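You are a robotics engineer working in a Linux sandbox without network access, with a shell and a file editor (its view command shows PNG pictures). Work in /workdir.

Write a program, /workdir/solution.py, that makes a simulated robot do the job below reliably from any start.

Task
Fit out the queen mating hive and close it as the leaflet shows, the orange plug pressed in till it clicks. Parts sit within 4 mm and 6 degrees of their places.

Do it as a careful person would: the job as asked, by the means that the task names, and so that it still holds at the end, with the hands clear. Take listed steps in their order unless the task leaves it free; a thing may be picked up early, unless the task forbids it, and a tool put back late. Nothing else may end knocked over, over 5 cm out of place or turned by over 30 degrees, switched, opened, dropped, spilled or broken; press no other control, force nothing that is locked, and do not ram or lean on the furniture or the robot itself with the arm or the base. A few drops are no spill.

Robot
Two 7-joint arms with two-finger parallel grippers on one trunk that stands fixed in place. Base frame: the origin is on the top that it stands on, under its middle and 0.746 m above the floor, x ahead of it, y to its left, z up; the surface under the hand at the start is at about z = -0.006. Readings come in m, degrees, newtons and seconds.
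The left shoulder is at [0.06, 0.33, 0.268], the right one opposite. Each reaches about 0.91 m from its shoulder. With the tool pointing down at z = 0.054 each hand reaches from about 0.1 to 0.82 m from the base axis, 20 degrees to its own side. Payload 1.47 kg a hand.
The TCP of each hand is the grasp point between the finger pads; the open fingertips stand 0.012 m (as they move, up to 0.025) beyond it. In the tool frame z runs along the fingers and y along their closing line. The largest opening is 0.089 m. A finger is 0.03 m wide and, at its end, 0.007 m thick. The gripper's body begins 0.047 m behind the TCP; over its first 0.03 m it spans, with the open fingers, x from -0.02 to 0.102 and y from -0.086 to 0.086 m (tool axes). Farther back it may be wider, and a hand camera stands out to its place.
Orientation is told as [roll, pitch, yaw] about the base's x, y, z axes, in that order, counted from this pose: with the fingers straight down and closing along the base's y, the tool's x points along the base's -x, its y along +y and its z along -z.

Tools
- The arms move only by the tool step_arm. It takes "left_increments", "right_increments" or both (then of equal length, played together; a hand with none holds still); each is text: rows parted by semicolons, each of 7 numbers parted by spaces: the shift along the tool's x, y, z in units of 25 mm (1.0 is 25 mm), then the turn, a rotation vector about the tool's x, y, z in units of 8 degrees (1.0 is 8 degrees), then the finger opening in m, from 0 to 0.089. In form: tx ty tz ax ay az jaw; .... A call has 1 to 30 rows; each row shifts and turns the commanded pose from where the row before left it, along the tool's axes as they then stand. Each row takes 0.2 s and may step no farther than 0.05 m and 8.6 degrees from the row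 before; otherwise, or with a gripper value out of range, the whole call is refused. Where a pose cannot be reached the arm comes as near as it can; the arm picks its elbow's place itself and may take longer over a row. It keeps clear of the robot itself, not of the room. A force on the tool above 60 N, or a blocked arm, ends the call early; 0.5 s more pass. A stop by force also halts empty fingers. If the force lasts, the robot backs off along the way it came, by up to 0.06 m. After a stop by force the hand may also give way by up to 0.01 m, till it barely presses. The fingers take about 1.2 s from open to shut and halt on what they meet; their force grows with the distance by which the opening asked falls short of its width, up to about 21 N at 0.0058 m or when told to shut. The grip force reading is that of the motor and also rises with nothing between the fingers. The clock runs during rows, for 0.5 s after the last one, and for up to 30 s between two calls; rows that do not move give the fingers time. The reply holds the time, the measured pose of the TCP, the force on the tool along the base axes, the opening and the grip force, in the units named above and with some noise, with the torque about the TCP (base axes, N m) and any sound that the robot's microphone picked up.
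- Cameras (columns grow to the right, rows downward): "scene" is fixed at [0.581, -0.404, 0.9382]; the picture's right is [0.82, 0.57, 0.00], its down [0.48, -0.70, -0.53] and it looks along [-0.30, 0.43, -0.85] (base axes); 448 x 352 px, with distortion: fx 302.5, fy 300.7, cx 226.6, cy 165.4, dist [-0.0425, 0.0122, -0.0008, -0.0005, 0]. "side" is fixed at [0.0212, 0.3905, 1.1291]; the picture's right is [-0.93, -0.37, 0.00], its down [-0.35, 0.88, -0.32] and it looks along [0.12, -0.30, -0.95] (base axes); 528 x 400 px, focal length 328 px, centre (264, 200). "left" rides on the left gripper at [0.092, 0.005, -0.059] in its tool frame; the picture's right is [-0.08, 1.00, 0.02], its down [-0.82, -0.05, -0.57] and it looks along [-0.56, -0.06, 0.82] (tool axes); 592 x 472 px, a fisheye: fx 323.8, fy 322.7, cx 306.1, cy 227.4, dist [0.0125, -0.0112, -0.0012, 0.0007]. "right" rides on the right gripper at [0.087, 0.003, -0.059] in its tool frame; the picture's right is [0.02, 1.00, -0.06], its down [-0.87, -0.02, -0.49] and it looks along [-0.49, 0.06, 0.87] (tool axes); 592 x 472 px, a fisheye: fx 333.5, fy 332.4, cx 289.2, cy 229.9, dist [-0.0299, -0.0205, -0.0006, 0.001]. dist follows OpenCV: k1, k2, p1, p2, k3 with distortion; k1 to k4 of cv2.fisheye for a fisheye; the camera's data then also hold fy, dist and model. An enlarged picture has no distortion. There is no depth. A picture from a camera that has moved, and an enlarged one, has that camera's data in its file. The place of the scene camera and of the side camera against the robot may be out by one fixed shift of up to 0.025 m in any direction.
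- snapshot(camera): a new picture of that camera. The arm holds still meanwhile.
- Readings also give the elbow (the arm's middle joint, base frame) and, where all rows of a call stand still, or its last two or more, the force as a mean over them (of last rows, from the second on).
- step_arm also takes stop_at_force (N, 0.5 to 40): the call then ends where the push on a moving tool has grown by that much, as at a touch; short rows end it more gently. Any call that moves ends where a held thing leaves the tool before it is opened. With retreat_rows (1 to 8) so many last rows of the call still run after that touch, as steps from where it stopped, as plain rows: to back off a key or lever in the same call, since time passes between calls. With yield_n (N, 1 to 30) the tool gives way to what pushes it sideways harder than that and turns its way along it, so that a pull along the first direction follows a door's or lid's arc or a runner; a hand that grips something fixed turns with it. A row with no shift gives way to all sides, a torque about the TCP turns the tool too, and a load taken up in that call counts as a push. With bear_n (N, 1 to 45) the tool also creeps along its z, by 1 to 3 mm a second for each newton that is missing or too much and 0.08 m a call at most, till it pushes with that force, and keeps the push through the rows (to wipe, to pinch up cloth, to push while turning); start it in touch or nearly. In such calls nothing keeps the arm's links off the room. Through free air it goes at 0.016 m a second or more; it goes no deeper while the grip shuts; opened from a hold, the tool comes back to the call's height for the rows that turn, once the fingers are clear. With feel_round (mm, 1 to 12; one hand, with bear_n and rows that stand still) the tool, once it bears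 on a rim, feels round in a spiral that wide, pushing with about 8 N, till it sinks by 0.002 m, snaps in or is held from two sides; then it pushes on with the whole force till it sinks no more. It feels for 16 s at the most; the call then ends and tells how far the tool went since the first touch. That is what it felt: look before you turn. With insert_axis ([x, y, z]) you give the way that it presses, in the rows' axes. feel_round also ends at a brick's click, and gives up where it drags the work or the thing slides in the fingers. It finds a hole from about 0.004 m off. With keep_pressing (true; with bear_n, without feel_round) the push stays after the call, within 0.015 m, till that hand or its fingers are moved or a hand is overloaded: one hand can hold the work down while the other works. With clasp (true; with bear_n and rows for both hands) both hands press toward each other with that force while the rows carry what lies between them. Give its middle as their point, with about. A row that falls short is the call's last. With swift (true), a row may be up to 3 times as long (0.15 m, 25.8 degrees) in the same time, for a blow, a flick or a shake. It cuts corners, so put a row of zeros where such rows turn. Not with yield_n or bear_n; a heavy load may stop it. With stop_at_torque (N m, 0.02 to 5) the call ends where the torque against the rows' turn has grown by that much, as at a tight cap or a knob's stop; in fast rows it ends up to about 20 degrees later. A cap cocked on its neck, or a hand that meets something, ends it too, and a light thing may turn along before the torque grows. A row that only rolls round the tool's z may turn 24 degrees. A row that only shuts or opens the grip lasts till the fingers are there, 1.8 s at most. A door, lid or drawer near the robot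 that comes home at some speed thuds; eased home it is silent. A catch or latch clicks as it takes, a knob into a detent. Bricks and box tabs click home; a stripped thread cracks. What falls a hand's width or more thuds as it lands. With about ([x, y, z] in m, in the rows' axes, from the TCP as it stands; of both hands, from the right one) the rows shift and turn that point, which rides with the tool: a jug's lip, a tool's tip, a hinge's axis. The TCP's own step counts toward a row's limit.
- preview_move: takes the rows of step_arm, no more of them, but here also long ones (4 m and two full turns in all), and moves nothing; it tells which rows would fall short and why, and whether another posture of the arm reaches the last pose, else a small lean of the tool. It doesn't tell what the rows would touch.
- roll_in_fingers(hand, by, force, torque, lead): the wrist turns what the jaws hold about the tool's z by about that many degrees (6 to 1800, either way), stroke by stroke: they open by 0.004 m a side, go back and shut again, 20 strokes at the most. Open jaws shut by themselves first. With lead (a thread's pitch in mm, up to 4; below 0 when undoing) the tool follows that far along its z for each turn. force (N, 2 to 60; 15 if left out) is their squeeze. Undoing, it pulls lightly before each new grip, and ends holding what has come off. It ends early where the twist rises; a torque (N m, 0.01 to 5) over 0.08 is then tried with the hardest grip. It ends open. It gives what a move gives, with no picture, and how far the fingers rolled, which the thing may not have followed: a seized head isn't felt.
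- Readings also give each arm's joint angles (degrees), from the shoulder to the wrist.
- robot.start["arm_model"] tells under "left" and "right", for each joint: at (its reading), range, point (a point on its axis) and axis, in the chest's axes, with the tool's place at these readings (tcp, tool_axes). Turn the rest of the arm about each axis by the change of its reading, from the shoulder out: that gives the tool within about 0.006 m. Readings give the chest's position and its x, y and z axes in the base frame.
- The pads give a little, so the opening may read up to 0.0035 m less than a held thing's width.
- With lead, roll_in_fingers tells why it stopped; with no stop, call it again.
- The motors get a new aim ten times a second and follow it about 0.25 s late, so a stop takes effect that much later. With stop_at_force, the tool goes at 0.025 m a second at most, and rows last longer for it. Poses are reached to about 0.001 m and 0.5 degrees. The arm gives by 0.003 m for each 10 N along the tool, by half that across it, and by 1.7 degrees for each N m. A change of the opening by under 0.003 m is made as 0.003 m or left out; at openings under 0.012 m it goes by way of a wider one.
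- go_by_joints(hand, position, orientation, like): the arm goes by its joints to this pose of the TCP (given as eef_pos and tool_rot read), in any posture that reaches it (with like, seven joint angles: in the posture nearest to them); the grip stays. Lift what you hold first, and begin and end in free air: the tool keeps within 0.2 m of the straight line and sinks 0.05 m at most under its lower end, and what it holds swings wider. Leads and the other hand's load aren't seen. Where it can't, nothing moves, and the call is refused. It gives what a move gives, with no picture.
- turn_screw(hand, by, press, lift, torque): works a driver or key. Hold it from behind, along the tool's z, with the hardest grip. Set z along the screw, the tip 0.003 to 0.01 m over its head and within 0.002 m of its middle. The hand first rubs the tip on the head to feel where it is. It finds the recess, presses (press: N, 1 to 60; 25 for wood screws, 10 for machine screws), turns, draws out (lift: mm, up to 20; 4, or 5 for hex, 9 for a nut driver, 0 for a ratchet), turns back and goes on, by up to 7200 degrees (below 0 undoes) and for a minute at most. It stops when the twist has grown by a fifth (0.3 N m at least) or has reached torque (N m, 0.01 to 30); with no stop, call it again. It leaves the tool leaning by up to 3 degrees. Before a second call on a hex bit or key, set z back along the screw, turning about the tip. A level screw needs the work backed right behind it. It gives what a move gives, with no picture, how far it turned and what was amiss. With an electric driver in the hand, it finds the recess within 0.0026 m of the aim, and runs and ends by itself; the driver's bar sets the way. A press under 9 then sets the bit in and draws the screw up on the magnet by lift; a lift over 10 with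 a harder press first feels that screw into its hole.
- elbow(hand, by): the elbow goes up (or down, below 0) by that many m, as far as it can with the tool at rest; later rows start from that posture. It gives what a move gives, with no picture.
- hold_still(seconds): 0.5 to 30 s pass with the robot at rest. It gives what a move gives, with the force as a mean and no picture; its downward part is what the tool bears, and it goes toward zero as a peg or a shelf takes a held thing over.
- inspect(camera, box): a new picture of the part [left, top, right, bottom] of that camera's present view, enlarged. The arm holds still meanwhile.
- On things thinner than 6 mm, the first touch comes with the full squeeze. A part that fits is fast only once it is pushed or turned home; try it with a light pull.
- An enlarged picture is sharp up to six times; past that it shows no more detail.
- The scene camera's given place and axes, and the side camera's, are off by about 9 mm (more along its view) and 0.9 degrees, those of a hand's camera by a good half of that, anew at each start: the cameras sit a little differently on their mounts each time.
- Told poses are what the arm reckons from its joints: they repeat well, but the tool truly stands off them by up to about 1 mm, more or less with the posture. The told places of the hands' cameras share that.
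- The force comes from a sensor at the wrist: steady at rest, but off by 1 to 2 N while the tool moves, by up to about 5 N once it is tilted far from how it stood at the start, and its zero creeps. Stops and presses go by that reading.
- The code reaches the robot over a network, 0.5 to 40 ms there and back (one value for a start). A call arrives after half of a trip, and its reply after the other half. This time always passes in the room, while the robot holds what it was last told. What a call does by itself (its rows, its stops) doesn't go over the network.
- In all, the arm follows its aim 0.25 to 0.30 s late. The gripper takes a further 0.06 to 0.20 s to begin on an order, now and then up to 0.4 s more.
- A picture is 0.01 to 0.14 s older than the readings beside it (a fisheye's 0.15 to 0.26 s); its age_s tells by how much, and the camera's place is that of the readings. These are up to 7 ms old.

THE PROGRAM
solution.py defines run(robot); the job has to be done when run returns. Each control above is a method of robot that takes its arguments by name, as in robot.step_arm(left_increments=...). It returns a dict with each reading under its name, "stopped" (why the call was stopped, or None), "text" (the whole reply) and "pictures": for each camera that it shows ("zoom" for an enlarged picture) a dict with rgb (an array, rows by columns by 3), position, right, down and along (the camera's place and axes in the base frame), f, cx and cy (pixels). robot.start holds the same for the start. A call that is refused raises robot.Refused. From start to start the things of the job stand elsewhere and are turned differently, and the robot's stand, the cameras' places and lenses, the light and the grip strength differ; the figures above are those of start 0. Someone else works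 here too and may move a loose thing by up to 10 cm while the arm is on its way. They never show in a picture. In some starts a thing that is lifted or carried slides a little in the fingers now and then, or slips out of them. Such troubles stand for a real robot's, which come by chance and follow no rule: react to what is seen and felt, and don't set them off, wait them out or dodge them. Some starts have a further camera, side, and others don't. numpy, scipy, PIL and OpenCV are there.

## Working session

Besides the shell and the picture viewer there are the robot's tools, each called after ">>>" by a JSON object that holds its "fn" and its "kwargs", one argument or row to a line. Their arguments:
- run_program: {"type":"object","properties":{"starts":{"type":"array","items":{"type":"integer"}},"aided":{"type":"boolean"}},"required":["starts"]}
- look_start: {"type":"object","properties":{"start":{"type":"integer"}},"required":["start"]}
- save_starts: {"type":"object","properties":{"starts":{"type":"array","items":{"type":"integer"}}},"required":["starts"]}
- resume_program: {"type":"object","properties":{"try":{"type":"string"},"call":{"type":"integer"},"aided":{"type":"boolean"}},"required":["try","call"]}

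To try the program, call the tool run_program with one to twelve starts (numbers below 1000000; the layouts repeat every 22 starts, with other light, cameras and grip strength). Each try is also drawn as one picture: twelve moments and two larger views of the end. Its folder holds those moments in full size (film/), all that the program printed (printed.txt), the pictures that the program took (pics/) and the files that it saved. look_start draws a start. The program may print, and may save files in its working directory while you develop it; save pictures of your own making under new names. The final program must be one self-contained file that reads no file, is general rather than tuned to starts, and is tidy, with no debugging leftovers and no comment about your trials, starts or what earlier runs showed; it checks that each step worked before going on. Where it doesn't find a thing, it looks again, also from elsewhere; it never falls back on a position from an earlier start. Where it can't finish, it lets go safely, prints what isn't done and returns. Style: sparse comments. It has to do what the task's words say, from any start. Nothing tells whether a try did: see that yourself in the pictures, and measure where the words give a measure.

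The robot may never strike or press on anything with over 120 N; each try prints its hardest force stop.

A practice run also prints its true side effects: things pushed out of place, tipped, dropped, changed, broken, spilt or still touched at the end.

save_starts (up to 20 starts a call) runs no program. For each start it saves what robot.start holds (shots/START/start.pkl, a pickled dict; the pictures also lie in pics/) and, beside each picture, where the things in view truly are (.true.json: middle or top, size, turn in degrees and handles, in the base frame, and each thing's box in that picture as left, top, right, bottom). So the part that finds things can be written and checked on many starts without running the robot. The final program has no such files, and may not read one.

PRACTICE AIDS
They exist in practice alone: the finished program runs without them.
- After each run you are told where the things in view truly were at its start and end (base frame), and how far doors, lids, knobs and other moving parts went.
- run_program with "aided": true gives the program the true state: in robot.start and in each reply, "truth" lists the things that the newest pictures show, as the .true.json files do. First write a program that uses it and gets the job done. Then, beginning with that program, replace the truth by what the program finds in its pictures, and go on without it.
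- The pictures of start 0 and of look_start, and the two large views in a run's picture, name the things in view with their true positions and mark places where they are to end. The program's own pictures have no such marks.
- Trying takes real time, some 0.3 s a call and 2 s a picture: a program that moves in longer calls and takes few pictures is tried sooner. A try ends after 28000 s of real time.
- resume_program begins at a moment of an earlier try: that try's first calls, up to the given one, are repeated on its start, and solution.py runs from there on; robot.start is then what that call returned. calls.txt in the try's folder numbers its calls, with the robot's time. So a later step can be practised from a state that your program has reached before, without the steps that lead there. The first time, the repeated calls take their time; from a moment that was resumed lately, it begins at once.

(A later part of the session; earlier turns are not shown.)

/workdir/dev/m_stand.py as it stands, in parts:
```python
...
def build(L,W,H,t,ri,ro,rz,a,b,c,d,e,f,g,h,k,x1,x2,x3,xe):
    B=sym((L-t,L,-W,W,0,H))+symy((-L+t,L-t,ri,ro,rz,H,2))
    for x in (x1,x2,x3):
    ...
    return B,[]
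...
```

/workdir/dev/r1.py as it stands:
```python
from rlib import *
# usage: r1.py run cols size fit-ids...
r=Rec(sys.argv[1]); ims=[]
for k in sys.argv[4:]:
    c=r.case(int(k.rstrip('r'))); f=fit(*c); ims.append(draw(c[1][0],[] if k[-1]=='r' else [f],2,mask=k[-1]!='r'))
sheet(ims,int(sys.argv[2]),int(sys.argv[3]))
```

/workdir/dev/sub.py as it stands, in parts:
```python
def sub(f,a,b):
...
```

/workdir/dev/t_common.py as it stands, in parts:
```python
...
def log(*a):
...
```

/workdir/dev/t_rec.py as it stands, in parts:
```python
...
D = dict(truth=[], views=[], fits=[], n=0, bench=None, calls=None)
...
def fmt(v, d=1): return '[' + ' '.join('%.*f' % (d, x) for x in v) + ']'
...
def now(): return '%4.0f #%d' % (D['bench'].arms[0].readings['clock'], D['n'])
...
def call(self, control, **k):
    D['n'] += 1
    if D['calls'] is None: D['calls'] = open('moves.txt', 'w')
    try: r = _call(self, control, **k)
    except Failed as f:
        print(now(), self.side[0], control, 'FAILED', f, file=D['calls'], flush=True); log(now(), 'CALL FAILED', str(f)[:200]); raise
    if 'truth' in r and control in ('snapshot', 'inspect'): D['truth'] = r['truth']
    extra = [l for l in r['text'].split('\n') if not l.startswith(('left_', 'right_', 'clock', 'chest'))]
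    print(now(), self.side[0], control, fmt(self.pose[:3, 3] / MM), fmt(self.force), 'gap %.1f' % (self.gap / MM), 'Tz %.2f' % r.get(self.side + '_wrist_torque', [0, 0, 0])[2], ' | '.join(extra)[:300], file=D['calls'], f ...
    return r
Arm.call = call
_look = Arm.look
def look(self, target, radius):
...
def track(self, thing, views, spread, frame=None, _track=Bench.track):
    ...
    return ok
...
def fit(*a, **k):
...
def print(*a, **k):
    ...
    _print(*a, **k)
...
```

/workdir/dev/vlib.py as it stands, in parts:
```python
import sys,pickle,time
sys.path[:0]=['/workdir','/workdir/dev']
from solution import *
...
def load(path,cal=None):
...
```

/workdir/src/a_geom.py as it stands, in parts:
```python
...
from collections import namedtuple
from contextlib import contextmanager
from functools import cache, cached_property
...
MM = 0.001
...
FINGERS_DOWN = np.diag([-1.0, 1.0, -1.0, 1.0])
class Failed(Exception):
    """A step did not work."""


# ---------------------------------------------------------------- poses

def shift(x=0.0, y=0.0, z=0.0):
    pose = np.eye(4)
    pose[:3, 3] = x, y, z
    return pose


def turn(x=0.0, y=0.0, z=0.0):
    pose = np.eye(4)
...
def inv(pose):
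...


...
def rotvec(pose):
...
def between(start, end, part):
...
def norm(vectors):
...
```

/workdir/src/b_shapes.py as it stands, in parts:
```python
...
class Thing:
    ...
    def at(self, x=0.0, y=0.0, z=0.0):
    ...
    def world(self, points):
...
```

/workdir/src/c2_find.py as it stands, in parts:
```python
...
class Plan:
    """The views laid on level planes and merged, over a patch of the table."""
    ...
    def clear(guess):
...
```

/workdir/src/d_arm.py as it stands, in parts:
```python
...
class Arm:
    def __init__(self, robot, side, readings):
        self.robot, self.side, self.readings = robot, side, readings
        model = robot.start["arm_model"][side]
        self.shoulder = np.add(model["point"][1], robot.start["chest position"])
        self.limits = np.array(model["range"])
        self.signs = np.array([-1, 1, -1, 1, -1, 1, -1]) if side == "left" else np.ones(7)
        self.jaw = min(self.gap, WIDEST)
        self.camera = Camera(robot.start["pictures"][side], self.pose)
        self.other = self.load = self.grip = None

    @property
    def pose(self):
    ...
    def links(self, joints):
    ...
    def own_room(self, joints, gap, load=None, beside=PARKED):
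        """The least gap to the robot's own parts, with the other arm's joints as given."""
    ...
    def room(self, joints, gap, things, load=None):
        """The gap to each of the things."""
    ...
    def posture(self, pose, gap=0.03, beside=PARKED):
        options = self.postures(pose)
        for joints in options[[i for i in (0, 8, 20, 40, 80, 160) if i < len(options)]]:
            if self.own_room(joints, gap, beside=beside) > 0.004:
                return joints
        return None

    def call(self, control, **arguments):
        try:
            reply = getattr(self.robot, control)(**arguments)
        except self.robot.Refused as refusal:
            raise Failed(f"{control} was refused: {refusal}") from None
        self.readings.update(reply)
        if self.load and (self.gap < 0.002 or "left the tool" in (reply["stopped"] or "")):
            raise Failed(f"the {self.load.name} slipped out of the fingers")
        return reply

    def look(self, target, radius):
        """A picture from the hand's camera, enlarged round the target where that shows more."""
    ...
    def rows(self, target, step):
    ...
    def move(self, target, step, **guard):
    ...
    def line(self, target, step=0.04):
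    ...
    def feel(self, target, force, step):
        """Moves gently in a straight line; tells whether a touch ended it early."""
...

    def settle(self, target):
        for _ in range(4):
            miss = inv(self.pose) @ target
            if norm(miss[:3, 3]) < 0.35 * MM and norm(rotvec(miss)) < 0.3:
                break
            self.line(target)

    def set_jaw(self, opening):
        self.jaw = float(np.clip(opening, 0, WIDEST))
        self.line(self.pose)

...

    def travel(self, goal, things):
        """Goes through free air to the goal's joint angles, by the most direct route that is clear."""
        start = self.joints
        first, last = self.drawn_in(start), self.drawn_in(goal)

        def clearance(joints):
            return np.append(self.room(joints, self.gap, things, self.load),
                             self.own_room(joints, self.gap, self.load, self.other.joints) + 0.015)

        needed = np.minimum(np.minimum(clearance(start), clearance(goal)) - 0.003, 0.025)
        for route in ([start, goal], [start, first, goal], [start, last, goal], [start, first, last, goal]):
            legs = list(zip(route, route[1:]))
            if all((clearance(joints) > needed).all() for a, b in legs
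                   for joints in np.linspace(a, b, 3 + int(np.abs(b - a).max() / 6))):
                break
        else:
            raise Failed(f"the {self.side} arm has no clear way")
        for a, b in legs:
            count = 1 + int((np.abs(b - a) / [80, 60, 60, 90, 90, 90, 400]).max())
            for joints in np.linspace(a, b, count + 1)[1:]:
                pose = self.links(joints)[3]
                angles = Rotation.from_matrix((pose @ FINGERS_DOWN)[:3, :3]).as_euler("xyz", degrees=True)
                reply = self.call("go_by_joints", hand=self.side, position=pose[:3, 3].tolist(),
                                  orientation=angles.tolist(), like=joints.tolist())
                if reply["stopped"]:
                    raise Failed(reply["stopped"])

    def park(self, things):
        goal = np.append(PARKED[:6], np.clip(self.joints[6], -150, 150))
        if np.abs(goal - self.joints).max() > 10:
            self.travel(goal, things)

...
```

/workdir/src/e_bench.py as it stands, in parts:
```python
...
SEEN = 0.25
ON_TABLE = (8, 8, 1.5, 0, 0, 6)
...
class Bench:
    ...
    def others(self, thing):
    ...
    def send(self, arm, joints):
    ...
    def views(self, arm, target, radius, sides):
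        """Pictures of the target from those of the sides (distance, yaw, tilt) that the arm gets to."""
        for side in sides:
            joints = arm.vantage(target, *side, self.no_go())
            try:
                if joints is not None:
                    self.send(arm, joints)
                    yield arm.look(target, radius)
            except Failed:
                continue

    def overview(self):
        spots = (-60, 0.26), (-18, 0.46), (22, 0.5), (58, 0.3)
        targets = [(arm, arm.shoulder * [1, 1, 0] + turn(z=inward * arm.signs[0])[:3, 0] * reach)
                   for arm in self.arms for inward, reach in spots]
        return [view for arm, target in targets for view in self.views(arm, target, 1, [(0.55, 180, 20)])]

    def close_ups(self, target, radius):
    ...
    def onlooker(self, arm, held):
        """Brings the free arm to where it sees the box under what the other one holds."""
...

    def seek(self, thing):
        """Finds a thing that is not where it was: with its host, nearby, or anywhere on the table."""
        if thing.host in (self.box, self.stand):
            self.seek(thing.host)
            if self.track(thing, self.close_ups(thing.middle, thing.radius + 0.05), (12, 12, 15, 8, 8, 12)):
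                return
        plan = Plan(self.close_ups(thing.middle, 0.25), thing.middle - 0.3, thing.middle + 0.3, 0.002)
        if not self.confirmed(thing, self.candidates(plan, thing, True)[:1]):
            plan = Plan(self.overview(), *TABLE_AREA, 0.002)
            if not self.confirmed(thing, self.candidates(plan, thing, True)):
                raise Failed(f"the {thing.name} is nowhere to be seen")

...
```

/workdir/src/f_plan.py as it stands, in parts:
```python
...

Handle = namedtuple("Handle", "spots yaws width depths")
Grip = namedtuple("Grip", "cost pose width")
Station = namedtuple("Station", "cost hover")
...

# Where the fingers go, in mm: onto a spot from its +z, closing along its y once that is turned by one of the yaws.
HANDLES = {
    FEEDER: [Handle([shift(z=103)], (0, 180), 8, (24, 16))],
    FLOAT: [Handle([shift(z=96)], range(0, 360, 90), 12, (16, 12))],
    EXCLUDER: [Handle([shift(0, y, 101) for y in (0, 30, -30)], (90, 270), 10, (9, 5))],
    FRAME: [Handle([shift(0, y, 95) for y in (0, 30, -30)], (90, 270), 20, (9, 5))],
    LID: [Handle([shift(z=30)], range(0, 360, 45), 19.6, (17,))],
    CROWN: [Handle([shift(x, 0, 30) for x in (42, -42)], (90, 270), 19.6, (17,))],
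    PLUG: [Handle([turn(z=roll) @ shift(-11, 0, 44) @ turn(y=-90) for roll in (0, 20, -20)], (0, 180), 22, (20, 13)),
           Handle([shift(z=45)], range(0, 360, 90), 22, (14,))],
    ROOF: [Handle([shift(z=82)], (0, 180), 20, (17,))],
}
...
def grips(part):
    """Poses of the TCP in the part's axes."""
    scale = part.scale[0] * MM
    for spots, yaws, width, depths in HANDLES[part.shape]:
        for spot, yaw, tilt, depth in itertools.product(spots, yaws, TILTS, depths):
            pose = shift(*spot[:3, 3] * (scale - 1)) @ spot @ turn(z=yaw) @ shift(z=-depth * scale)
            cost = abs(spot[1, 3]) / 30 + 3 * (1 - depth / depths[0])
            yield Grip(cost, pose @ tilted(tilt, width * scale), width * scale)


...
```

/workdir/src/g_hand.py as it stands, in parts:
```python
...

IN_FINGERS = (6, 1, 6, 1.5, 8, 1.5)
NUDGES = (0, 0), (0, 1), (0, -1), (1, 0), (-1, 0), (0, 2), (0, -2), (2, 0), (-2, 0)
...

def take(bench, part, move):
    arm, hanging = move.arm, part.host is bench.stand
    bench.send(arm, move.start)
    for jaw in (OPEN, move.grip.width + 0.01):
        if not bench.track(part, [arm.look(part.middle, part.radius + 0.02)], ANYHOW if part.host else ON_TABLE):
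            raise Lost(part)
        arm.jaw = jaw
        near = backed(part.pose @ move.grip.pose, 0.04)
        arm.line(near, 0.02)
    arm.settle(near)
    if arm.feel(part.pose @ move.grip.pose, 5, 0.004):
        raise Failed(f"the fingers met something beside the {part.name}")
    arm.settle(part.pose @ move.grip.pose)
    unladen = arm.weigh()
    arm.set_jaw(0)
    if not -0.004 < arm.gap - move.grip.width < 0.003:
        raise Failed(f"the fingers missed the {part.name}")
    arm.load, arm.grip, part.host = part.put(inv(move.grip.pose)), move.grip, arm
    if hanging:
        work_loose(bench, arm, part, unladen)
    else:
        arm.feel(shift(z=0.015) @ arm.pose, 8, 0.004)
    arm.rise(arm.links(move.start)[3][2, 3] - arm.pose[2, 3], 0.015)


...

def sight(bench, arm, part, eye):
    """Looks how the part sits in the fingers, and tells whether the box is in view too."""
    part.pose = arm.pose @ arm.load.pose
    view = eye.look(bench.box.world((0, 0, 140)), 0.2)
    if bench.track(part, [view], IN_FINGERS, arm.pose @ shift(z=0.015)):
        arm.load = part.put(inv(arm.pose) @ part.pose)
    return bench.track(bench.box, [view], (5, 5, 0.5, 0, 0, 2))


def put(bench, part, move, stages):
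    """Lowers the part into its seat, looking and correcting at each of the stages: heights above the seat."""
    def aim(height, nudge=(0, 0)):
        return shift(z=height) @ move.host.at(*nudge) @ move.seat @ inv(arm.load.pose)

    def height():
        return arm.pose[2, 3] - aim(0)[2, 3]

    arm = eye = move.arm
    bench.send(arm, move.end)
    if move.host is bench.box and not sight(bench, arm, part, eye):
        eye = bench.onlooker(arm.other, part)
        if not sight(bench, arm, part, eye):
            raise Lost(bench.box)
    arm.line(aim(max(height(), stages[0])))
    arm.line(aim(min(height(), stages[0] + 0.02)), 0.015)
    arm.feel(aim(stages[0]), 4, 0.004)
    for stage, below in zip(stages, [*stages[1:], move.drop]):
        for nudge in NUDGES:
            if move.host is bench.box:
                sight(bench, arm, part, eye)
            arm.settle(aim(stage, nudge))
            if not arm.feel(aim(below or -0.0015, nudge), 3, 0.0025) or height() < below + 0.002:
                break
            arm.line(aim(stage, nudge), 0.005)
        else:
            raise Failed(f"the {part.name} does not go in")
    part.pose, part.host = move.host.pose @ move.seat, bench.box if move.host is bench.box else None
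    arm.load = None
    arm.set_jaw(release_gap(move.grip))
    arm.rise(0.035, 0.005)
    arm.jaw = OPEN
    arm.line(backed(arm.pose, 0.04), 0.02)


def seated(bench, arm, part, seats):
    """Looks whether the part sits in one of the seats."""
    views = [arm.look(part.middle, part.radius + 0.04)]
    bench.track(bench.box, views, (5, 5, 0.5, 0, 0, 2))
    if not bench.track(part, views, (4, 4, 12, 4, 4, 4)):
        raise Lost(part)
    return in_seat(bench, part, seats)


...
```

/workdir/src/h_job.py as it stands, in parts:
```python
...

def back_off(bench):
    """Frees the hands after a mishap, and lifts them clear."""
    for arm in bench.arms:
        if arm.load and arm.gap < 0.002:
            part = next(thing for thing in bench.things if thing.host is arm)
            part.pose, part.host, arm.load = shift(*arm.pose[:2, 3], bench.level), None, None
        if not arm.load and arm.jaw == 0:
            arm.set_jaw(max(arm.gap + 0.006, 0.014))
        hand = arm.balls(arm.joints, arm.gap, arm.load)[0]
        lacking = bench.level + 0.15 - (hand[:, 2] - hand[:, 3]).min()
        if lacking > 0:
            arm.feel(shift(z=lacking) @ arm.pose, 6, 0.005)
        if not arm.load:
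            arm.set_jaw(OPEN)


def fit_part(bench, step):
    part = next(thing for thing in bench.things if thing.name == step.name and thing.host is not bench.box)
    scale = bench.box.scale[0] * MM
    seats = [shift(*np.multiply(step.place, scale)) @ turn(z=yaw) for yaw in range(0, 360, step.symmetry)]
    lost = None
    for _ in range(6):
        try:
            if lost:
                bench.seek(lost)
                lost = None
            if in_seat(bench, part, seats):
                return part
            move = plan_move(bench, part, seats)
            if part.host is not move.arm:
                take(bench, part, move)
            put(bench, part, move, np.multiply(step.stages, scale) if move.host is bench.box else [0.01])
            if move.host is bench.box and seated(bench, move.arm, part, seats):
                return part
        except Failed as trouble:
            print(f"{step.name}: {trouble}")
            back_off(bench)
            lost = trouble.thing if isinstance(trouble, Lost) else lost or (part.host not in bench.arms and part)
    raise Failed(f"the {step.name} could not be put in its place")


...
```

>>> {"fn": "run_program", "kwargs": {
  "starts": [9,20],
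  "aided": true
}}

```text
start 9: the program ran to its end; ended at 929 s after 628 calls; force stops 0; side effects: none; picture: runs/019_start9/film.png
truly, at the start (base frame, m): blue hive box middle [0.456, 0.307, 0.055], turned 94.0 degrees; comb frame middle [0.426, 0.035, 0.056], turned 102.0 degrees; comb frame middle [0.437, -0.013, 0.056], turned 102.0 degrees; comb frame middle [0.447, -0.061, 0.056], turned 114.0 degrees; comb frame middle [0.458, -0.109, 0.056], turned 102.0 degrees; wire queen excluder middle [0.416, 0.08, 0.053], turned -78.0 degrees; white syrup feeder middle [0.2, -0.153, 0.045], turned -40.0 degrees; cork float middle [0.119, 0.116, 0.042], turned 68.0 degrees; cork float middle [0.378, -0.247, 0.042], turned 157.0 degrees; crown board middle [0.044, 0.647, 0.01], turned -119.0 degrees; narrow feeder lid middle [0.05, 0.458, 0.01], turned 77.0 degrees; hive roof middle [0.574, 0.65, 0.035], turned -86.0 degrees; orange queen cell plug middle [0.216, 0.213, 0.007], turned 169.0 degrees; frame stand middle [0.437, -0.012, 0.045], turned -78.0 degrees; plug block middle [0.213, 0.463, 0.013], turned -85.0 degrees; leaflet middle [0.688, 0.215, 0.137], turned -91.0 degrees
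truly, at the end (base frame, m): blue hive box middle [0.456, 0.307, 0.055], turned 94.0 degrees; comb frame middle [0.426, 0.035, 0.056], turned 102.0 degrees; comb frame middle [0.437, -0.013, 0.056], turned 102.0 degrees; comb frame middle [0.447, -0.061, 0.056], turned 114.0 degrees; comb frame middle [0.458, -0.109, 0.056], turned 102.0 degrees; wire queen excluder middle [0.416, 0.08, 0.053], turned -78.0 degrees; white syrup feeder middle [0.438, 0.374, 0.057], turned -88.0 degrees; cork float middle [0.462, 0.377, 0.058], turned 91.0 degrees; cork float middle [0.41, 0.373, 0.058], turned -178.0 degrees; crown board middle [0.044, 0.647, 0.01], turned -119.0 degrees; narrow feeder lid middle [0.05, 0.458, 0.01], turned 77.0 degrees; hive roof middle [0.574, 0.65, 0.035], turned -86.0 degrees; orange queen cell plug middle [0.216, 0.213, 0.007], turned 169.0 degrees; frame stand middle [0.437, -0.012, 0.045], turned -78.0 degrees; leaflet middle [0.688, 0.215, 0.137], turned -91.0 degrees
float: the float does not go in
float: the float slipped out of the fingers
float: no grip brings the float to its place
float: the float is nowhere to be seen
float: the float is nowhere to be seen
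float: no grip brings the float to its place
Stopped: the float could not be put in its place. Not done: float, excluder, frame, frame, frame, frame, lid, crown board, plug, roof.

start 20: the program ran to its end; ended at 926 s after 637 calls; force stops 0; side effects: none; picture: runs/019_start20/film.png
truly, at the start (base frame, m): blue hive box middle [0.334, 0.289, 0.052], turned -98.0 degrees; comb frame middle [0.421, -0.03, 0.054], turned 95.0 degrees; comb frame middle [0.425, -0.077, 0.054], turned 95.0 degrees; comb frame middle [0.429, -0.125, 0.054], turned 89.0 degrees; comb frame middle [0.433, -0.173, 0.054], turned 78.0 degrees; wire queen excluder middle [0.418, 0.015, 0.051], turned -85.0 degrees; white syrup feeder middle [0.286, -0.23, 0.041], turned 4.0 degrees; cork float middle [0.53, 0.167, 0.038], turned 81.0 degrees; cork float middle [0.27, -0.054, 0.038], turned -151.0 degrees; crown board middle [0.174, 0.698, 0.005], turned -115.0 degrees; narrow feeder lid middle [0.122, 0.166, 0.005], turned -55.0 degrees; hive roof middle [0.544, 0.637, 0.031], turned 31.0 degrees; orange queen cell plug middle [0.541, 0.319, 0.002], turned 70.0 degrees; plug block middle [0.279, 0.475, 0.01], turned -76.0 degrees; frame stand middle [0.425, -0.077, 0.042], turned -85.0 degrees; leaflet middle [0.674, 0.189, 0.131], turned -92.0 degrees
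truly, at the end (base frame, m): blue hive box middle [0.333, 0.286, 0.052], turned -98.0 degrees; comb frame middle [0.345, 0.268, 0.057], turned 82.0 degrees; comb frame middle [0.359, 0.368, 0.057], turned 82.0 degrees; comb frame middle [0.35, 0.301, 0.057], turned 82.0 degrees; comb frame middle [0.355, 0.335, 0.057], turned 81.0 degrees; wire queen excluder middle [0.343, 0.243, 0.054], turned -98.0 degrees; white syrup feeder middle [0.338, 0.211, 0.053], turned -98.0 degrees; cork float middle [0.366, 0.207, 0.055], turned 173.0 degrees; cork float middle [0.307, 0.214, 0.055], turned 82.0 degrees; crown board middle [0.174, 0.698, 0.005], turned -115.0 degrees; narrow feeder lid middle [0.122, 0.166, 0.005], turned -55.0 degrees; hive roof middle [0.544, 0.637, 0.031], turned 31.0 degrees; orange queen cell plug middle [0.541, 0.319, 0.002], turned 70.0 degrees; frame stand middle [0.425, -0.077, 0.042], turned -85.0 degrees; plug block middle [0.279, 0.475, 0.01], turned -76.0 degrees
lid: go_by_joints was refused: it found no way there; nothing moved
lid: go_by_joints was refused: it found no way there; nothing moved
lid: go_by_joints was refused: it found no way there; nothing moved
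lid: go_by_joints was refused: it found no way there; nothing moved
lid: go_by_joints was refused: it found no way there; nothing moved
lid: go_by_joints was refused: it found no way there; nothing moved
Stopped: the lid could not be put in its place. Not done: lid, crown board, plug, roof.
```

```bash
cd /workdir; grep -v "found\|box  0.[3-9]" runs/019_start9/out.txt | sed 's/  */ /g' | cut -c1-130 | sed -n '9,42p'; echo; grep -v "found\|box  0.[3-9]" runs/019_start20/out.txt | sed 's/  */ /g' | cut -c1-130 | sed -n '9,200p' | head -70
```

```text
 206 #122 STEP 1 float
 206 #122 PLAN float left to box slant 0/0 drop 0 cost 0.0
 211 #126 track 8 float 0.45 d [-0.1 0.0 -0.2] [0.0 0.0 0.6] err [-0.5 -0.2 -0.3] y-0.4 t0/0 
 215 #129 track 9 float 0.52 d [0.5 -0.3 -0.0] [0.0 0.0 0.3] err [-0.1 -0.5 -0.4] y-0.1 t0/0 
 235 #145 track 10 float held 0.38 d [-0.7 -0.5 1.2] [0.2 0.3 0.0] err [0.1 1.4 -1.3] y0.2 t0/1 
 241 #150 track 12 float held 0.41 d [-0.1 -0.2 -0.1] [-0.0 -0.1 -0.0] err [0.1 1.2 -1.6] y0.2 t0/1 
 260 #161 track 15 float 0.60 d [-0.2 -0.6 0.3] [0.3 -0.0 0.1] err [0.2 0.4 -0.9] y-0.6 t0/0 
 260 #161 STEP 2 float
 260 #161 PLAN float left to box slant 15/15 drop 0 cost 0.4
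 265 #165 track 16 float 0.48 d [0.7 -1.6 -0.2] [0.0 0.0 -1.3] err [-0.2 -0.6 -0.4] y0.7 t0/0 
 268 #168 track 17 float 0.48 d [0.3 -0.1 -0.3] [0.0 0.0 -0.1] err [0.1 -0.7 -0.7] y0.7 t0/0 
 286 #181 track 18 float held 0.23 d [4.0 -0.5 1.2] [0.3 2.2 -0.1] err [0.4 -5.2 1.2] y9.1 t2/3 
 292 #186 track 20 float held 0.26 d [-6.2 -0.1 2.6] [-0.1 -5.7 0.1] err [0.2 1.5 -0.1] y9.1 t6/5 
 300 #194 track 22 float held 0.29 d [-0.7 -0.2 0.6] [0.1 -0.5 0.0] err [0.5 2.1 -0.2] y9.1 t1/0 
 309 #202 track 24 float held 0.29 d [0.7 -0.1 0.5] [0.0 0.6 0.1] err [0.5 1.3 -0.3] y9.0 t1/1 
 317 #210 track 26 float held 0.29 d [0.5 0.1 0.8] [-0.1 -0.2 0.1] err [0.8 0.9 1.8] y8.9 t0/0 
 325 #218 track 28 float held 0.32 d [1.3 -0.2 1.4] [0.1 0.7 0.0] err [0.4 0.9 1.0] y8.5 t0/2 
 334 #226 track 30 float held 0.32 d [0.6 0.2 0.4] [-0.2 0.3 0.1] err [0.8 0.2 0.3] y9.0 t0/2 
 342 #234 track 32 float held 0.31 d [0.5 0.2 -0.2] [-0.3 0.5 0.2] err [0.6 -0.1 1.0] y8.3 t1/2 
 350 #242 track 34 float held 0.32 d [-0.4 -0.0 -0.7] [-0.0 -1.1 -0.1] err [1.1 0.2 0.9] y8.4 t1/1 
 357 #249 track 36 float held 0.28 d [3.2 0.1 -0.9] [-0.1 3.5 0.1] err [0.1 -0.0 1.4] y8.3 t4/6 
 365 #255 SAY float: the float does not go in
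 368 #257 PLAN float left to box slant 12/15 drop 0 cost 0.3
 370 #260 track 38 float held 0.25 d [5.0 -0.6 -1.1] [0.3 4.6 -0.1] err [1.1 -3.8 1.1] y8.1 t5/4 
 375 #265 track 40 float held 0.30 d [-3.5 0.1 0.9] [-0.2 -3.4 0.1] err [0.9 0.2 0.9] y8.2 t3/1 
 383 #273 track 42 float held 0.30 d [-0.9 0.0 0.7] [-0.1 -0.7 0.1] err [1.2 -0.4 1.1] y8.2 t1/1 
 390 #279 track 44 float held 0.31 d [-1.9 0.4 0.8] [-0.3 -2.3 0.2] err [0.3 -0.6 0.7] y8.1 t2/1 
 398 #287 track 46 float held 0.29 d [-0.6 0.2 0.3] [-0.1 -1.0 0.1] err [0.4 -0.5 1.0] y8.3 t1/1 
 406 #295 track 48 float held 0.32 d [-2.9 -0.3 1.2] [0.1 -3.8 0.0] err [0.0 0.2 0.3] y7.2 t4/2 
 424 #302 CALL FAILED the float slipped out of the fingers
 424 #302 SAY float: the float slipped out of the fingers
 557 #386 SAY float: no grip brings the float to its place
 690 #473 SAY float: the float is nowhere to be seen
 820 #560 SAY float: the float is nowhere to be seen

 217 #124 STEP 1 float
 217 #124 PLAN float left to box slant 0/0 drop 0 cost 0.0
 221 #127 track 8 float 0.30 d [-1.1 -0.6 -0.1] [0.0 0.0 -0.2] err [-0.6 1.1 -0.1] y-0.2 t0/0 
 224 #130 track 9 float 0.34 d [-0.3 -0.6 -0.2] [0.0 -0.0 -0.0] err [-0.8 0.6 -0.3] y-0.2 t0/0 
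 245 #147 track 10 float held 0.42 d [-0.9 -0.2 1.0] [0.2 0.1 0.0] err [-1.4 -0.6 -1.6] y-0.0 t0/0 
 250 #152 track 12 float held 0.44 d [-0.1 0.1 -0.6] [0.0 0.2 -0.1] err [-1.5 -0.9 -1.4] y0.0 t0/0 
 268 #163 track 15 float 0.53 d [0.7 0.2 0.4] [0.1 0.0 0.4] err [-0.0 0.4 -1.0] y-0.6 t0/0 
 268 #163 STEP 2 float
 268 #163 PLAN float right to box slant 0/0 drop 0 cost 0.1
 278 #168 track 16 float 0.34 d [-0.3 -0.7 -0.2] [0.0 0.0 -0.1] err [-0.1 0.3 -0.1] y-0.2 t0/0 
 281 #171 track 17 float 0.46 d [-0.2 -0.0 -0.3] [-0.0 -0.0 -0.1] err [-0.2 0.3 -0.4] y-0.4 t0/0 
 304 #188 track 18 float held 0.27 d [-1.7 -0.4 -0.0] [0.3 -1.1 0.0] err [0.8 -0.8 -0.6] y-0.0 t1/0 
 309 #193 track 20 float held 0.45 d [-0.2 -0.1 0.9] [0.0 0.6 0.0] err [1.1 -0.4 -0.8] y0.0 t1/1 
 328 #204 track 23 float 0.46 d [-2.2 -0.5 -2.2] [0.3 1.2 0.2] err [1.5 -0.3 -3.7] y0.3 t1/0 
 328 #204 STEP 3 excluder
 328 #204 PLAN excluder right to box slant 0/0 drop 12 cost 0.8
 334 #207 track 24 excluder 0.67 d [-0.7 0.2 -0.3] [-0.1 -0.1 -0.0] err [-0.9 0.3 0.2] y-0.4 t0/0 
 337 #210 track 25 excluder 0.69 d [-0.0 0.1 -0.6] [0.3 0.2 0.0] err [-0.9 0.4 -0.4] y-0.4 t0/0 
 359 #225 track 26 excluder held 0.39 d [0.6 -0.2 0.3] [0.0 0.5 -0.1] err [-0.5 0.9 -1.1] y0.3 t0/1 
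 364 #230 track 28 excluder held 0.41 d [-0.6 -0.1 -0.1] [0.0 0.1 -0.1] err [-0.4 0.7 -2.1] y0.0 t0/1 
 377 #238 track 30 excluder held 0.42 d [0.6 -0.2 -0.1] [0.0 0.2 -0.2] err [0.4 0.6 -1.9] y0.2 t0/1 
 388 #248 track 33 excluder 0.76 d [0.0 0.9 0.2] [0.5 0.2 -0.0] err [-0.1 0.8 -0.7] y-0.1 t0/0 
 388 #248 STEP 4 frame
 388 #248 PLAN frame left to box slant 15/15 drop 4 cost 0.5
 398 #254 track 34 frame 0.70 d [-0.5 0.7 -0.9] [-0.3 0.1 -0.1] err [0.0 1.2 -0.2] y-0.5 t0/0 
 402 #257 track 35 frame 0.63 d [-0.5 -0.4 -0.4] [-0.1 0.1 0.0] err [-0.5 0.8 -0.6] y-0.5 t0/0 
 426 #275 track 36 frame held 0.55 d [-0.6 -0.0 -0.0] [-0.1 -0.4 -0.0] err [-0.3 0.5 -0.3] y0.2 t1/0 
 431 #280 track 38 frame held 0.53 d [0.0 -0.1 0.2] [-0.1 0.0 -0.1] err [-0.9 0.3 -0.7] y-0.3 t0/1 
 444 #288 track 40 frame held 0.48 d [1.8 -0.0 -0.6] [0.0 -0.8 0.0] err [1.1 0.5 -0.1] y0.2 t1/0 
 450 #296 track 42 frame held 0.47 d [2.3 0.2 -0.6] [0.0 -1.1 0.2] err [3.2 0.2 0.1] y0.1 t1/1 
 456 #304 track 44 frame held 0.32 d [-3.4 0.1 0.8] [-0.1 0.9 -0.1] err [0.6 0.2 -0.0] y0.2 t1/1 
 463 #312 track 46 frame held 0.52 d [-1.2 -0.1 0.3] [0.1 0.3 0.0] err [-0.9 -0.3 0.1] y0.1 t1/1 
 473 #322 track 49 frame 0.74 d [-0.5 -0.5 0.4] [0.5 0.3 -0.2] err [-1.2 0.8 -0.4] y-0.2 t1/0 
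 473 #322 STEP 5 frame
 473 #322 PLAN frame left to box slant 0/0 drop 0 cost 0.1
 476 #325 track 50 frame 0.56 d [-0.4 0.7 -1.2] [-0.3 -0.2 -0.1] err [-0.3 0.6 -0.3] y-0.4 t0/0 
 479 #328 track 51 frame 0.66 d [-0.5 -0.2 -0.5] [0.1 0.5 0.0] err [-0.8 0.4 -0.9] y-0.4 t0/0 
 504 #344 track 52 frame held 0.47 d [0.0 -0.1 -0.8] [0.0 0.2 -0.0] err [-0.8 -0.3 -0.7] y-0.1 t0/0 
 509 #349 track 54 frame held 0.50 d [-0.2 -0.2 -0.1] [0.0 -0.0 -0.2] err [-1.1 -0.3 -0.2] y0.6 t1/1 
 522 #357 track 56 frame held 0.60 d [0.5 0.0 -0.1] [-0.0 -0.1 0.2] err [-1.3 0.1 -1.1] y-0.3 t0/0 
 528 #365 track 58 frame held 0.60 d [0.3 -0.1 -0.1] [0.0 0.1 -0.0] err [-1.4 -0.1 -0.6] y0.1 t0/0 
 535 #373 track 60 frame held 0.60 d [0.2 -0.2 -0.2] [0.0 0.1 -0.1] err [-0.4 -0.2 -0.7] y0.1 t0/0 
 546 #383 track 63 frame 0.80 d [-0.5 -0.1 0.4] [0.2 0.3 -0.1] err [-0.9 0.7 -0.3] y-0.0 t0/0 
 546 #383 STEP 6 frame
 546 #383 PLAN frame left to box slant 0/0 drop 0 cost 0.1
 552 #387 track 64 frame 0.70 d [-0.6 0.7 -0.9] [-0.2 -0.3 0.1] err [-0.8 1.1 -0.4] y0.2 t0/0 
 555 #390 track 65 frame 0.68 d [-0.2 -0.1 -0.3] [0.1 0.3 -0.0] err [-1.0 1.0 -0.7] y0.2 t0/0 
 584 #409 track 66 frame held 0.24 d [0.2 0.0 3.2] [-0.0 -0.0 0.0] err [0.0 0.5 0.8] y-0.1 t0/0 
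 590 #414 track 68 frame held 0.50 d [0.2 -0.1 0.8] [0.0 0.1 -0.1] err [-1.2 0.5 -0.9] y-0.1 t0/0 
 603 #422 track 70 frame held 0.65 d [1.0 0.2 -0.5] [-0.0 -0.5 0.0] err [0.8 0.1 -0.2] y-0.1 t1/0 
 609 #430 track 72 frame held 0.47 d [0.2 -0.1 -0.6] [0.0 -0.1 -0.0] err [0.1 -0.2 0.2] y0.1 t0/1 
 620 #440 track 75 frame 0.78 d [-0.3 0.0 0.8] [-0.0 0.4 -0.6] err [-0.8 0.0 -0.1] y0.5 t0/0 
 620 #440 STEP 7 frame
 620 #440 PLAN frame left to box slant 0/0 drop 14 cost 0.9
 624 #443 track 76 frame 0.65 d [-0.8 0.4 -0.3] [-0.1 0.6 -0.0] err [-0.4 1.3 0.4] y-0.5 t1/0 
 627 #446 track 77 frame 0.69 d [0.1 -0.4 -1.3] [0.1 0.5 0.1] err [-0.3 0.8 -0.9] y-0.4 t1/0 
 652 #464 track 78 frame held 0.52 d [0.9 0.1 0.0] [-0.0 1.0 0.2] err [-0.5 0.1 -0.4] y0.1 t1/1 
 657 #469 track 80 frame held 0.54 d [0.1 0.0 -0.6] [-0.0 0.1 0.0] err [-0.7 1.2 0.2] y0.1 t0/0 
 670 #477 track 82 frame held 0.61 d [0.0 -0.1 -0.1] [0.0 0.1 -0.1] err [-0.5 0.9 -0.1] y0.2 t0/0 
 680 #487 track 85 frame 0.80 d [-0.4 0.0 0.7] [0.0 0.2 -0.3] err [-0.0 -0.0 -0.0] y-0.2 t0/0 
 680 #487 STEP 8 lid
 680 #487 PLAN lid right to box slant 0/0 drop 0 cost 0.1
 722 #515 PLAN lid right to box slant 0/0 drop 0 cost 0.1
 770 #544 PLAN lid right to box slant 0/0 drop 0 cost 0.1
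 819 #573 PLAN lid right to box slant 0/0 drop 0 cost 0.1
 868 #602 PLAN lid right to box slant 0/0 drop 0 cost 0.1
 916 #631 PLAN lid right to box slant 0/0 drop 0 cost 0.1
 926 #637 SAY Stopped: the lid could not be put in its place. Not done: lid, crown board, plug, roof.
 926 #637 END
```

```bash
cd /workdir && sed -i "s/if not l.startswith(('left_', 'right_', 'clock', 'chest'))/if not l.startswith(('left', 'right', 'clock', 'chest'))/" dev/t_rec.py; cat > dev/mv.sh <<'EOF'
#!/bin/bash
# mv.sh run from to
awk -v a=$2 -v b=$3 '{n=substr($2,2)+0} n>=a && n<=b' /workdir/runs/$1/moves.txt | sed -E 's/(left|right) joints allow[^|]*//; s/ Tz [-0-9.]+//; s/step_arm/s/; s/hold_still/h/; s/stopped: the force on the tool changed[^|]*/TOUCH/; s/  */ /g' | cut -c1-${4:-120}
EOF
chmod +x dev/mv.sh; dev/mv.sh 019_start20 354 378 | grep -v snapshot; dev/mv.sh 019_start20 488 492 200;  python3 dev/r1.py 019_start20 2 640 56r 40r
```

```text
 519 #354 l s [349.7 303.7 155.3] [0.0 -0.3 -0.5] gap 19.6 
 521 #355 l s [349.4 303.5 137.9] [-0.3 0.2 -0.8] gap 19.6 
 522 #356 l h [349.6 303.5 138.2] [-0.3 0.1 -0.8] gap 19.6 
 523 #358 l s [350.5 304.1 138.6] [-0.2 0.4 -0.6] gap 19.6 
 524 #359 l s [349.8 302.9 138.6] [-0.2 0.0 -0.7] gap 19.6 
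 524 #360 l s [350.7 303.7 139.5] [-0.6 0.1 -0.6] gap 19.6 
 525 #361 l s [351.0 303.5 138.2] [-0.3 -0.1 -0.7] gap 19.6 
 527 #362 l s [351.0 303.5 134.5] [-0.6 0.2 -0.6] gap 19.6 | stopped in row 4 (left hand): the force on the tool changed
 527 #363 l s [349.0 304.2 138.6] [-0.2 0.0 -0.8] gap 19.6 
 528 #364 l h [349.2 304.2 138.6] [0.0 0.1 -0.9] gap 19.6 
 529 #366 l s [351.3 302.3 139.5] [-0.4 0.0 -0.4] gap 19.6 
 530 #367 l s [350.9 304.2 138.6] [-0.6 -0.3 -0.5] gap 19.6 
 531 #368 l s [351.4 303.6 138.4] [-0.2 0.2 -0.8] gap 19.6 
 532 #369 l s [351.2 303.7 139.4] [-0.3 0.0 -0.7] gap 19.6 
 533 #370 l s [351.2 303.3 134.6] [-0.2 0.0 -0.4] gap 19.6 | stopped in row 5 (left hand): the force on the tool changed
 534 #371 l s [350.5 303.8 138.3] [-0.6 0.1 -0.8] gap 19.6 
 535 #372 l h [350.6 303.7 138.3] [-0.8 0.2 -0.7] gap 19.6 
 536 #374 l s [349.5 303.4 139.2] [-0.5 0.0 -0.6] gap 19.6 
 537 #375 l s [349.6 303.4 139.2] [-0.5 0.1 -0.6] gap 19.6 
 537 #376 l s [348.8 304.3 139.1] [-0.3 0.0 -0.7] gap 19.6 
 538 #377 l s [349.5 303.3 138.4] [-0.2 0.0 -0.8] gap 19.6 
 541 #378 l s [350.3 303.4 118.9] [-1.0 0.2 2.5] gap 19.6 | stopped in row 9 (left hand): the force on the tool changed 
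 682 #488 l go_by_joints [280.6 646.0 425.6] [0.1 0.0 0.3] gap 59.8 
 684 #489 r go_by_joints [504.4 -217.7 326.9] [-0.6 0.5 0.3] gap 59.5 
 684 #490 r go_by_joints FAILED go_by_joints was refused: it found no way there; nothing moved
 685 #491 l s [280.8 645.3 424.7] [-0.1 0.1 -0.2] gap 59.8 
 685 #492 r s [504.6 -218.5 327.6] [-0.7 0.5 0.4] gap 59.5 
```

View /workdir/view/a.jpg

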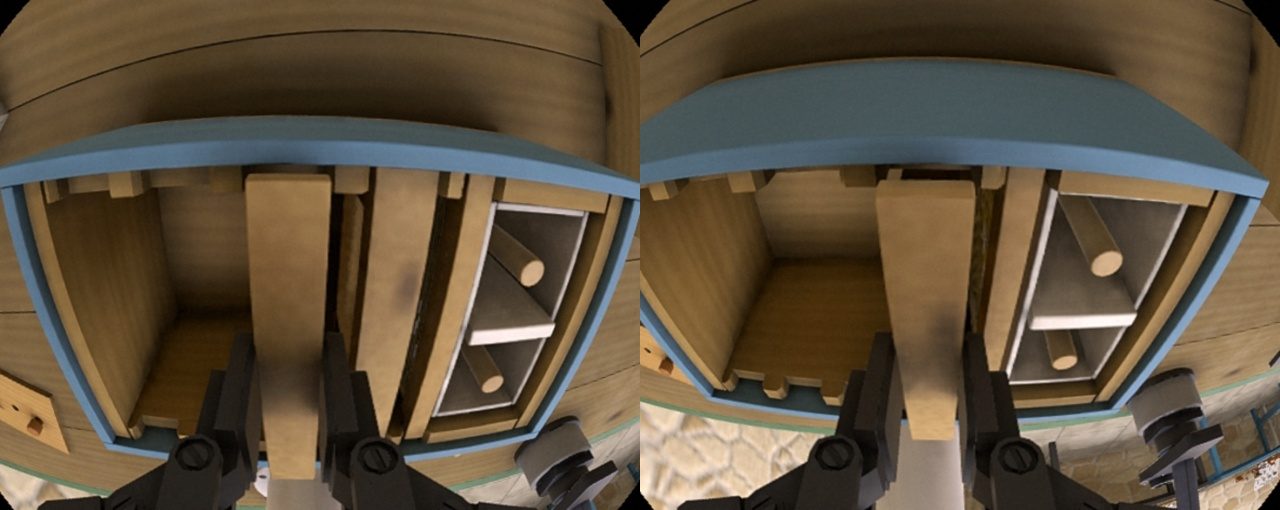

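```bash
cd /workdir && python3 - <<'EOF'
import sys; sys.path.insert(0,'/workdir/dev')
from sub import *
sub('src/a_geom.py','''    """A step did not work."""
''','''    """A step did not work."""


class NoWay(Failed):
    """An arm cannot get to a posture."""


class Lost(Failed):
    def __init__(self, thing, how="is not where it was"):
        super().__init__(f"the {thing.name} {how}")
        self.thing = thing
''')
f='src/d_arm.py'
sub(f,'raise Failed(f"{control} was refused','raise NoWay(f"{control} was refused')
between(f,'    def settle(','    def set_jaw','''    def settle(self, target):
        for _ in range(3):
            miss = inv(self.pose) @ target
            size = max(norm(miss[:3, 3]) / MM, norm(rotvec(miss)))
            if size < 0.5:
                break
            self.line(between(self.pose, target, 1 - 0.3 / size))

''')
between(f,'    def travel(','    def park(','''    def swing(self, goal):
        count = 1 + int((np.abs(goal - self.joints) / [80, 60, 60, 90, 90, 90, 400]).max())
        for joints in np.linspace(self.joints, goal, count + 1)[1:]:
            pose = self.links(joints)[3]
            angles = Rotation.from_matrix((pose @ FINGERS_DOWN)[:3, :3]).as_euler("xyz", degrees=True)
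            reply = self.call("go_by_joints", hand=self.side, position=pose[:3, 3].tolist(),
                              orientation=angles.tolist(), like=joints.tolist())
            if reply["stopped"]:
                raise Failed(reply["stopped"])

    def travel(self, goal, things):
        """Goes through free air to the goal's joint angles, by the most direct route that is clear."""
        def clearance(joints):
            return np.append(self.room(joints, self.gap, things, self.load),
                             self.own_room(joints, self.gap, self.load, self.other.joints) + 0.015)

        needed = np.minimum(np.minimum(clearance(self.joints), clearance(goal)) - 0.003, 0.025)
        for draws_in in ((0, 0), (1, 0), (0, 1), (1, 1)):
            ends = self.joints, goal
            route = [self.joints, *map(self.drawn_in, itertools.compress(ends, draws_in)), goal]
            if all((clearance(joints) > needed).all() for a, b in zip(route, route[1:])
                   for joints in np.linspace(a, b, 3 + int(np.abs(b - a).max() / 6))):
                with suppress(NoWay):
                    for joints in route[1:]:
                        self.swing(joints)
                    return
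        self.shunned.append(goal)
        raise NoWay(f"the {self.side} arm has no clear way")

''')
sub(f,'''            if self.own_room(joints, gap, beside=beside) > 0.004:
''','''            shunned = any(np.abs(joints - other).max() < 12 for other in self.shunned)
            if not shunned and self.own_room(joints, gap, beside=beside) > 0.004:
''')
sub(f,'''self.grip = None
''','''self.grip = None
        self.shunned = []
''')
sub('src/a_geom.py','import contextmanager','import contextmanager, suppress')
between('src/e_bench.py','''            try:
                if joints is not None:''','    def overview(','''            if joints is not None:
                with suppress(NoWay):
                    self.send(arm, joints)
                    yield arm.look(target, radius)

''')
between('src/e_bench.py','    def seek(','        plan = Plan(self.close_ups(thing.middle, 0.25)','''    def seek(self, thing, hints=()):
        """Finds a thing again: at one of the hints (host, pose in its axes), nearby, or anywhere on the table."""
        for host, seat in hints:
            views = self.close_ups(host.world((0, 0, 100)), 0.17)
            if not self.track(host, views, ON_TABLE):
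                self.seek(host)
                views = self.close_ups(host.world((0, 0, 100)), 0.17)
            seen = fit(thing.put(host.pose @ seat), views, (12, 12, 18, 8, 8, 12), self.others(thing))
            if seen.score > SEEN:
                thing.pose, thing.host = seen.pose, host
                return
''')
f='src/f_plan.py'
sub(f,'"spots yaws width depths")','"spots yaws width depths spin")')
sub(f,'"cost pose width")','"cost pose width spot spin")')
s=open(f).read()
s=s.replace('(24, 16))','(24, 16), 1.5)').replace('(16, 12))','(16, 12), 15)').replace('(9, 5))','(9, 5), 1.5)').replace('19.6, (17,))','19.6, (17,), 10)').replace('(20, 13))','(20, 13), 0)').replace('(14,))','(14,), 0)').replace('20, (17,))','20, (17,), 1)')
s=s.replace('for spots, yaws, width, depths in','for spots, yaws, width, depths, spin in').replace('width * scale), width * scale)','width * scale), width * scale, pose, spin)')
s=s.replace("one of the yaws.\n","one of the yaws.\n# Spin is how many degrees the handle may roll between the pads.\n")
open(f,'w').write(s)
f='src/g_hand.py'
between(f,'IN_FINGERS = ','def take(','''BOX_DRIFT = (5, 5, 0.5, 0, 0, 2)
NUDGES = (0, 1.3), (0, -1.3), (1.5, 0), (-1.5, 0), (0, 2.5), (0, -2.5)


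''')
between(f,'def sight(','    part.pose, part.host = move.host.pose','''def sight(bench, arm, part, eye):
    """Looks how the part sits in the fingers, and tells whether the box is in view too."""
    part.pose = arm.pose @ arm.load.pose
    view = eye.look(bench.box.world((0, 0, 140)), 0.2)
    if bench.track(part, [view], (6, 1, 6, 1.5, 8, arm.grip.spin), part.pose @ arm.grip.spot):
        arm.load = part.put(inv(arm.pose) @ part.pose)
    return bench.track(bench.box, [view], BOX_DRIFT)


def over_seat(move, height, nudge=(0, 0)):
    return shift(z=height) @ move.host.at(*nudge) @ move.seat @ inv(move.arm.load.pose)


def altitude(move):
    return move.arm.pose[2, 3] - over_seat(move, 0)[2, 3]


def lower(move, height):
    """Lowers the load to this height over its seat. Where it catches on a rim, it is slid aside till it goes on."""
    caught = None
    for nudge in ((0, 0), *NUDGES):
        if caught:
            move.arm.line(over_seat(move, caught - 0.0007, nudge), 0.001)
        if not move.arm.feel(over_seat(move, height or -0.0015, np.divide(nudge, 2)), 2.5, 0.0025):
            return True
        if altitude(move) < height + 0.002:
            return True
        if not caught or altitude(move) < caught - 0.004:
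            caught = altitude(move)
    return False


def put(bench, part, move, stages):
    """Lowers the part into its seat, looking and correcting at each of the stages: heights over the seat."""
    arm = eye = move.arm
    bench.send(arm, move.end)
    if move.host is bench.box and not sight(bench, arm, part, eye):
        eye = bench.onlooker(arm.other, part)
        if not sight(bench, arm, part, eye):
            raise Lost(bench.box)
    arm.line(over_seat(move, np.clip(altitude(move), stages[0], stages[0] + 0.025)), 0.015)
    arm.feel(over_seat(move, stages[0]), 4, 0.004)
    for stage, below in zip(stages, [*stages[1:], move.drop]):
        for _ in range(3):
            if move.host is bench.box:
                sight(bench, arm, part, eye)
            arm.settle(over_seat(move, stage))
            if lower(move, below):
                break
            arm.line(over_seat(move, stage), 0.005)
        else:
            raise Failed(f"the {part.name} does not go in")
''')
sub(f,'views, (5, 5, 0.5, 0, 0, 2))','views, BOX_DRIFT)')
f='src/h_job.py'
between(f,'def back_off(','        if not arm.load and arm.jaw','''def back_off(bench):
    """Frees the hands after a mishap, and lifts them clear."""
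    for arm in bench.arms:
''')
sub('src/d_arm.py','''            raise Failed(f"the {self.load.name} slipped out of the fingers")
''','''            part = self.held
            part.pose, part.host, self.held, self.load = self.pose @ self.load.pose, None, None, None
            raise Lost(part, "slipped out of the fingers")
''')
sub('src/d_arm.py','self.other = self.load =','self.other = self.held = self.load =')
sub('src/g_hand.py','arm.load, arm.grip, part.host = part.put(inv(move.grip.pose)), move.grip, arm','arm.held, arm.load, arm.grip, part.host = part, part.put(inv(move.grip.pose)), move.grip, arm')
sub('src/g_hand.py','    arm.load = None\n','    arm.held = arm.load = None\n')
sub(f,'''    lost = None
    for _''','''    hints = [(bench.box, seats[0])] + ([(part.host, inv(part.host.pose) @ part.pose)] if part.host else [])
    lost = None
    for _''')
sub(f,'bench.seek(lost)','bench.seek(lost, hints if lost is part else ())')
sub(f,'lost or (part.host not in bench.arms and part)','lost')
sub('dev/t_rec.py',"log(now(), 'CALL FAILED', str(f)[:200]); raise","""log(now(), 'CALL FAILED', str(f)[:200])
        if control == 'go_by_joints' and isinstance(f, NoWay):
            m = inv(self.pose) @ self.links(np.array(k['like']))[3]; D['n'] += 1
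            log('   from', fmt(self.joints, 0), 'to', fmt(k['like'], 0), self.robot.preview_move(**{self.side + '_increments': ' '.join('%.5f' % v for v in (*m[:3, 3] / .025, *rotvec(m) / 8, self.jaw))})['text'][-500:])
        raise""")
sub('dev/t_rec.py',"' | '.join(extra)[:300]","'miss ' + fmt((self.pose - D['target'])[:3, 3] / MM) + '%.1f' % norm(rotvec(inv(self.pose) @ D['target'])) if control == 'step_arm' else '', ' | '.join(extra)[:300]")
sub('dev/t_rec.py',"_look = Arm.look","""def rows(self, target, step, _rows=Arm.rows):
    D['target'] = target; return _rows(self, target, step)
Arm.rows = rows
_look = Arm.look""")
EOF
cat > dev/res.py <<'EOF'
import sys,pickle,zlib,base64,subprocess
# res.py run step [stop_after] [tails...]: builds a solution that resumes before this step
run,k=sys.argv[1],int(sys.argv[2]); raw=open(f'/workdir/runs/{run}/state{k}.pkl','rb').read()
open('/workdir/dev/t_res.py','w').write('RESUME = %r\nSKIP = range(%d)\nSTOP_AFTER = %s\n'%(base64.b64encode(zlib.compress(raw)),k,sys.argv[3]))
subprocess.run(['/workdir/build.sh','t_common','t_rec','t_res',*sys.argv[4:]])
n=pickle.loads(raw)['n']; t=[l for l in open(f'/workdir/runs/{run}/out.txt') if f'STEP {k} ' in l][0]
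print(t.strip()); print(*open(f'/workdir/runs/{run}/calls.txt').read().split('\n')[n-2:n+1],sep=' | ')
EOF
cat > dev/o.sh <<'EOF'
#!/bin/bash
# o.sh run [pattern to drop]
grep -v "${2:-found\|box  0.[3-9]}" /workdir/runs/$1/out.txt | sed 's/track //; s/  */ /g; s/-0\.0/0/g; s/\b0\./\./g' | cut -c1-${3:-130}
EOF
chmod +x dev/o.sh; sed -i 's/stopped: the force on the tool changed\[^|\]\*/stopped in row [0-9]+ .[a-z ]*.: the force on the tool changed[^|]*/' dev/mv.sh; python3 dev/res.py 019_start20 8 99 t_len
```

```text
680 #487 STEP 8 lid
486 679.6 s hold_still | 487 679.6 s inspect | 488 681.7 s go_by_joints
```

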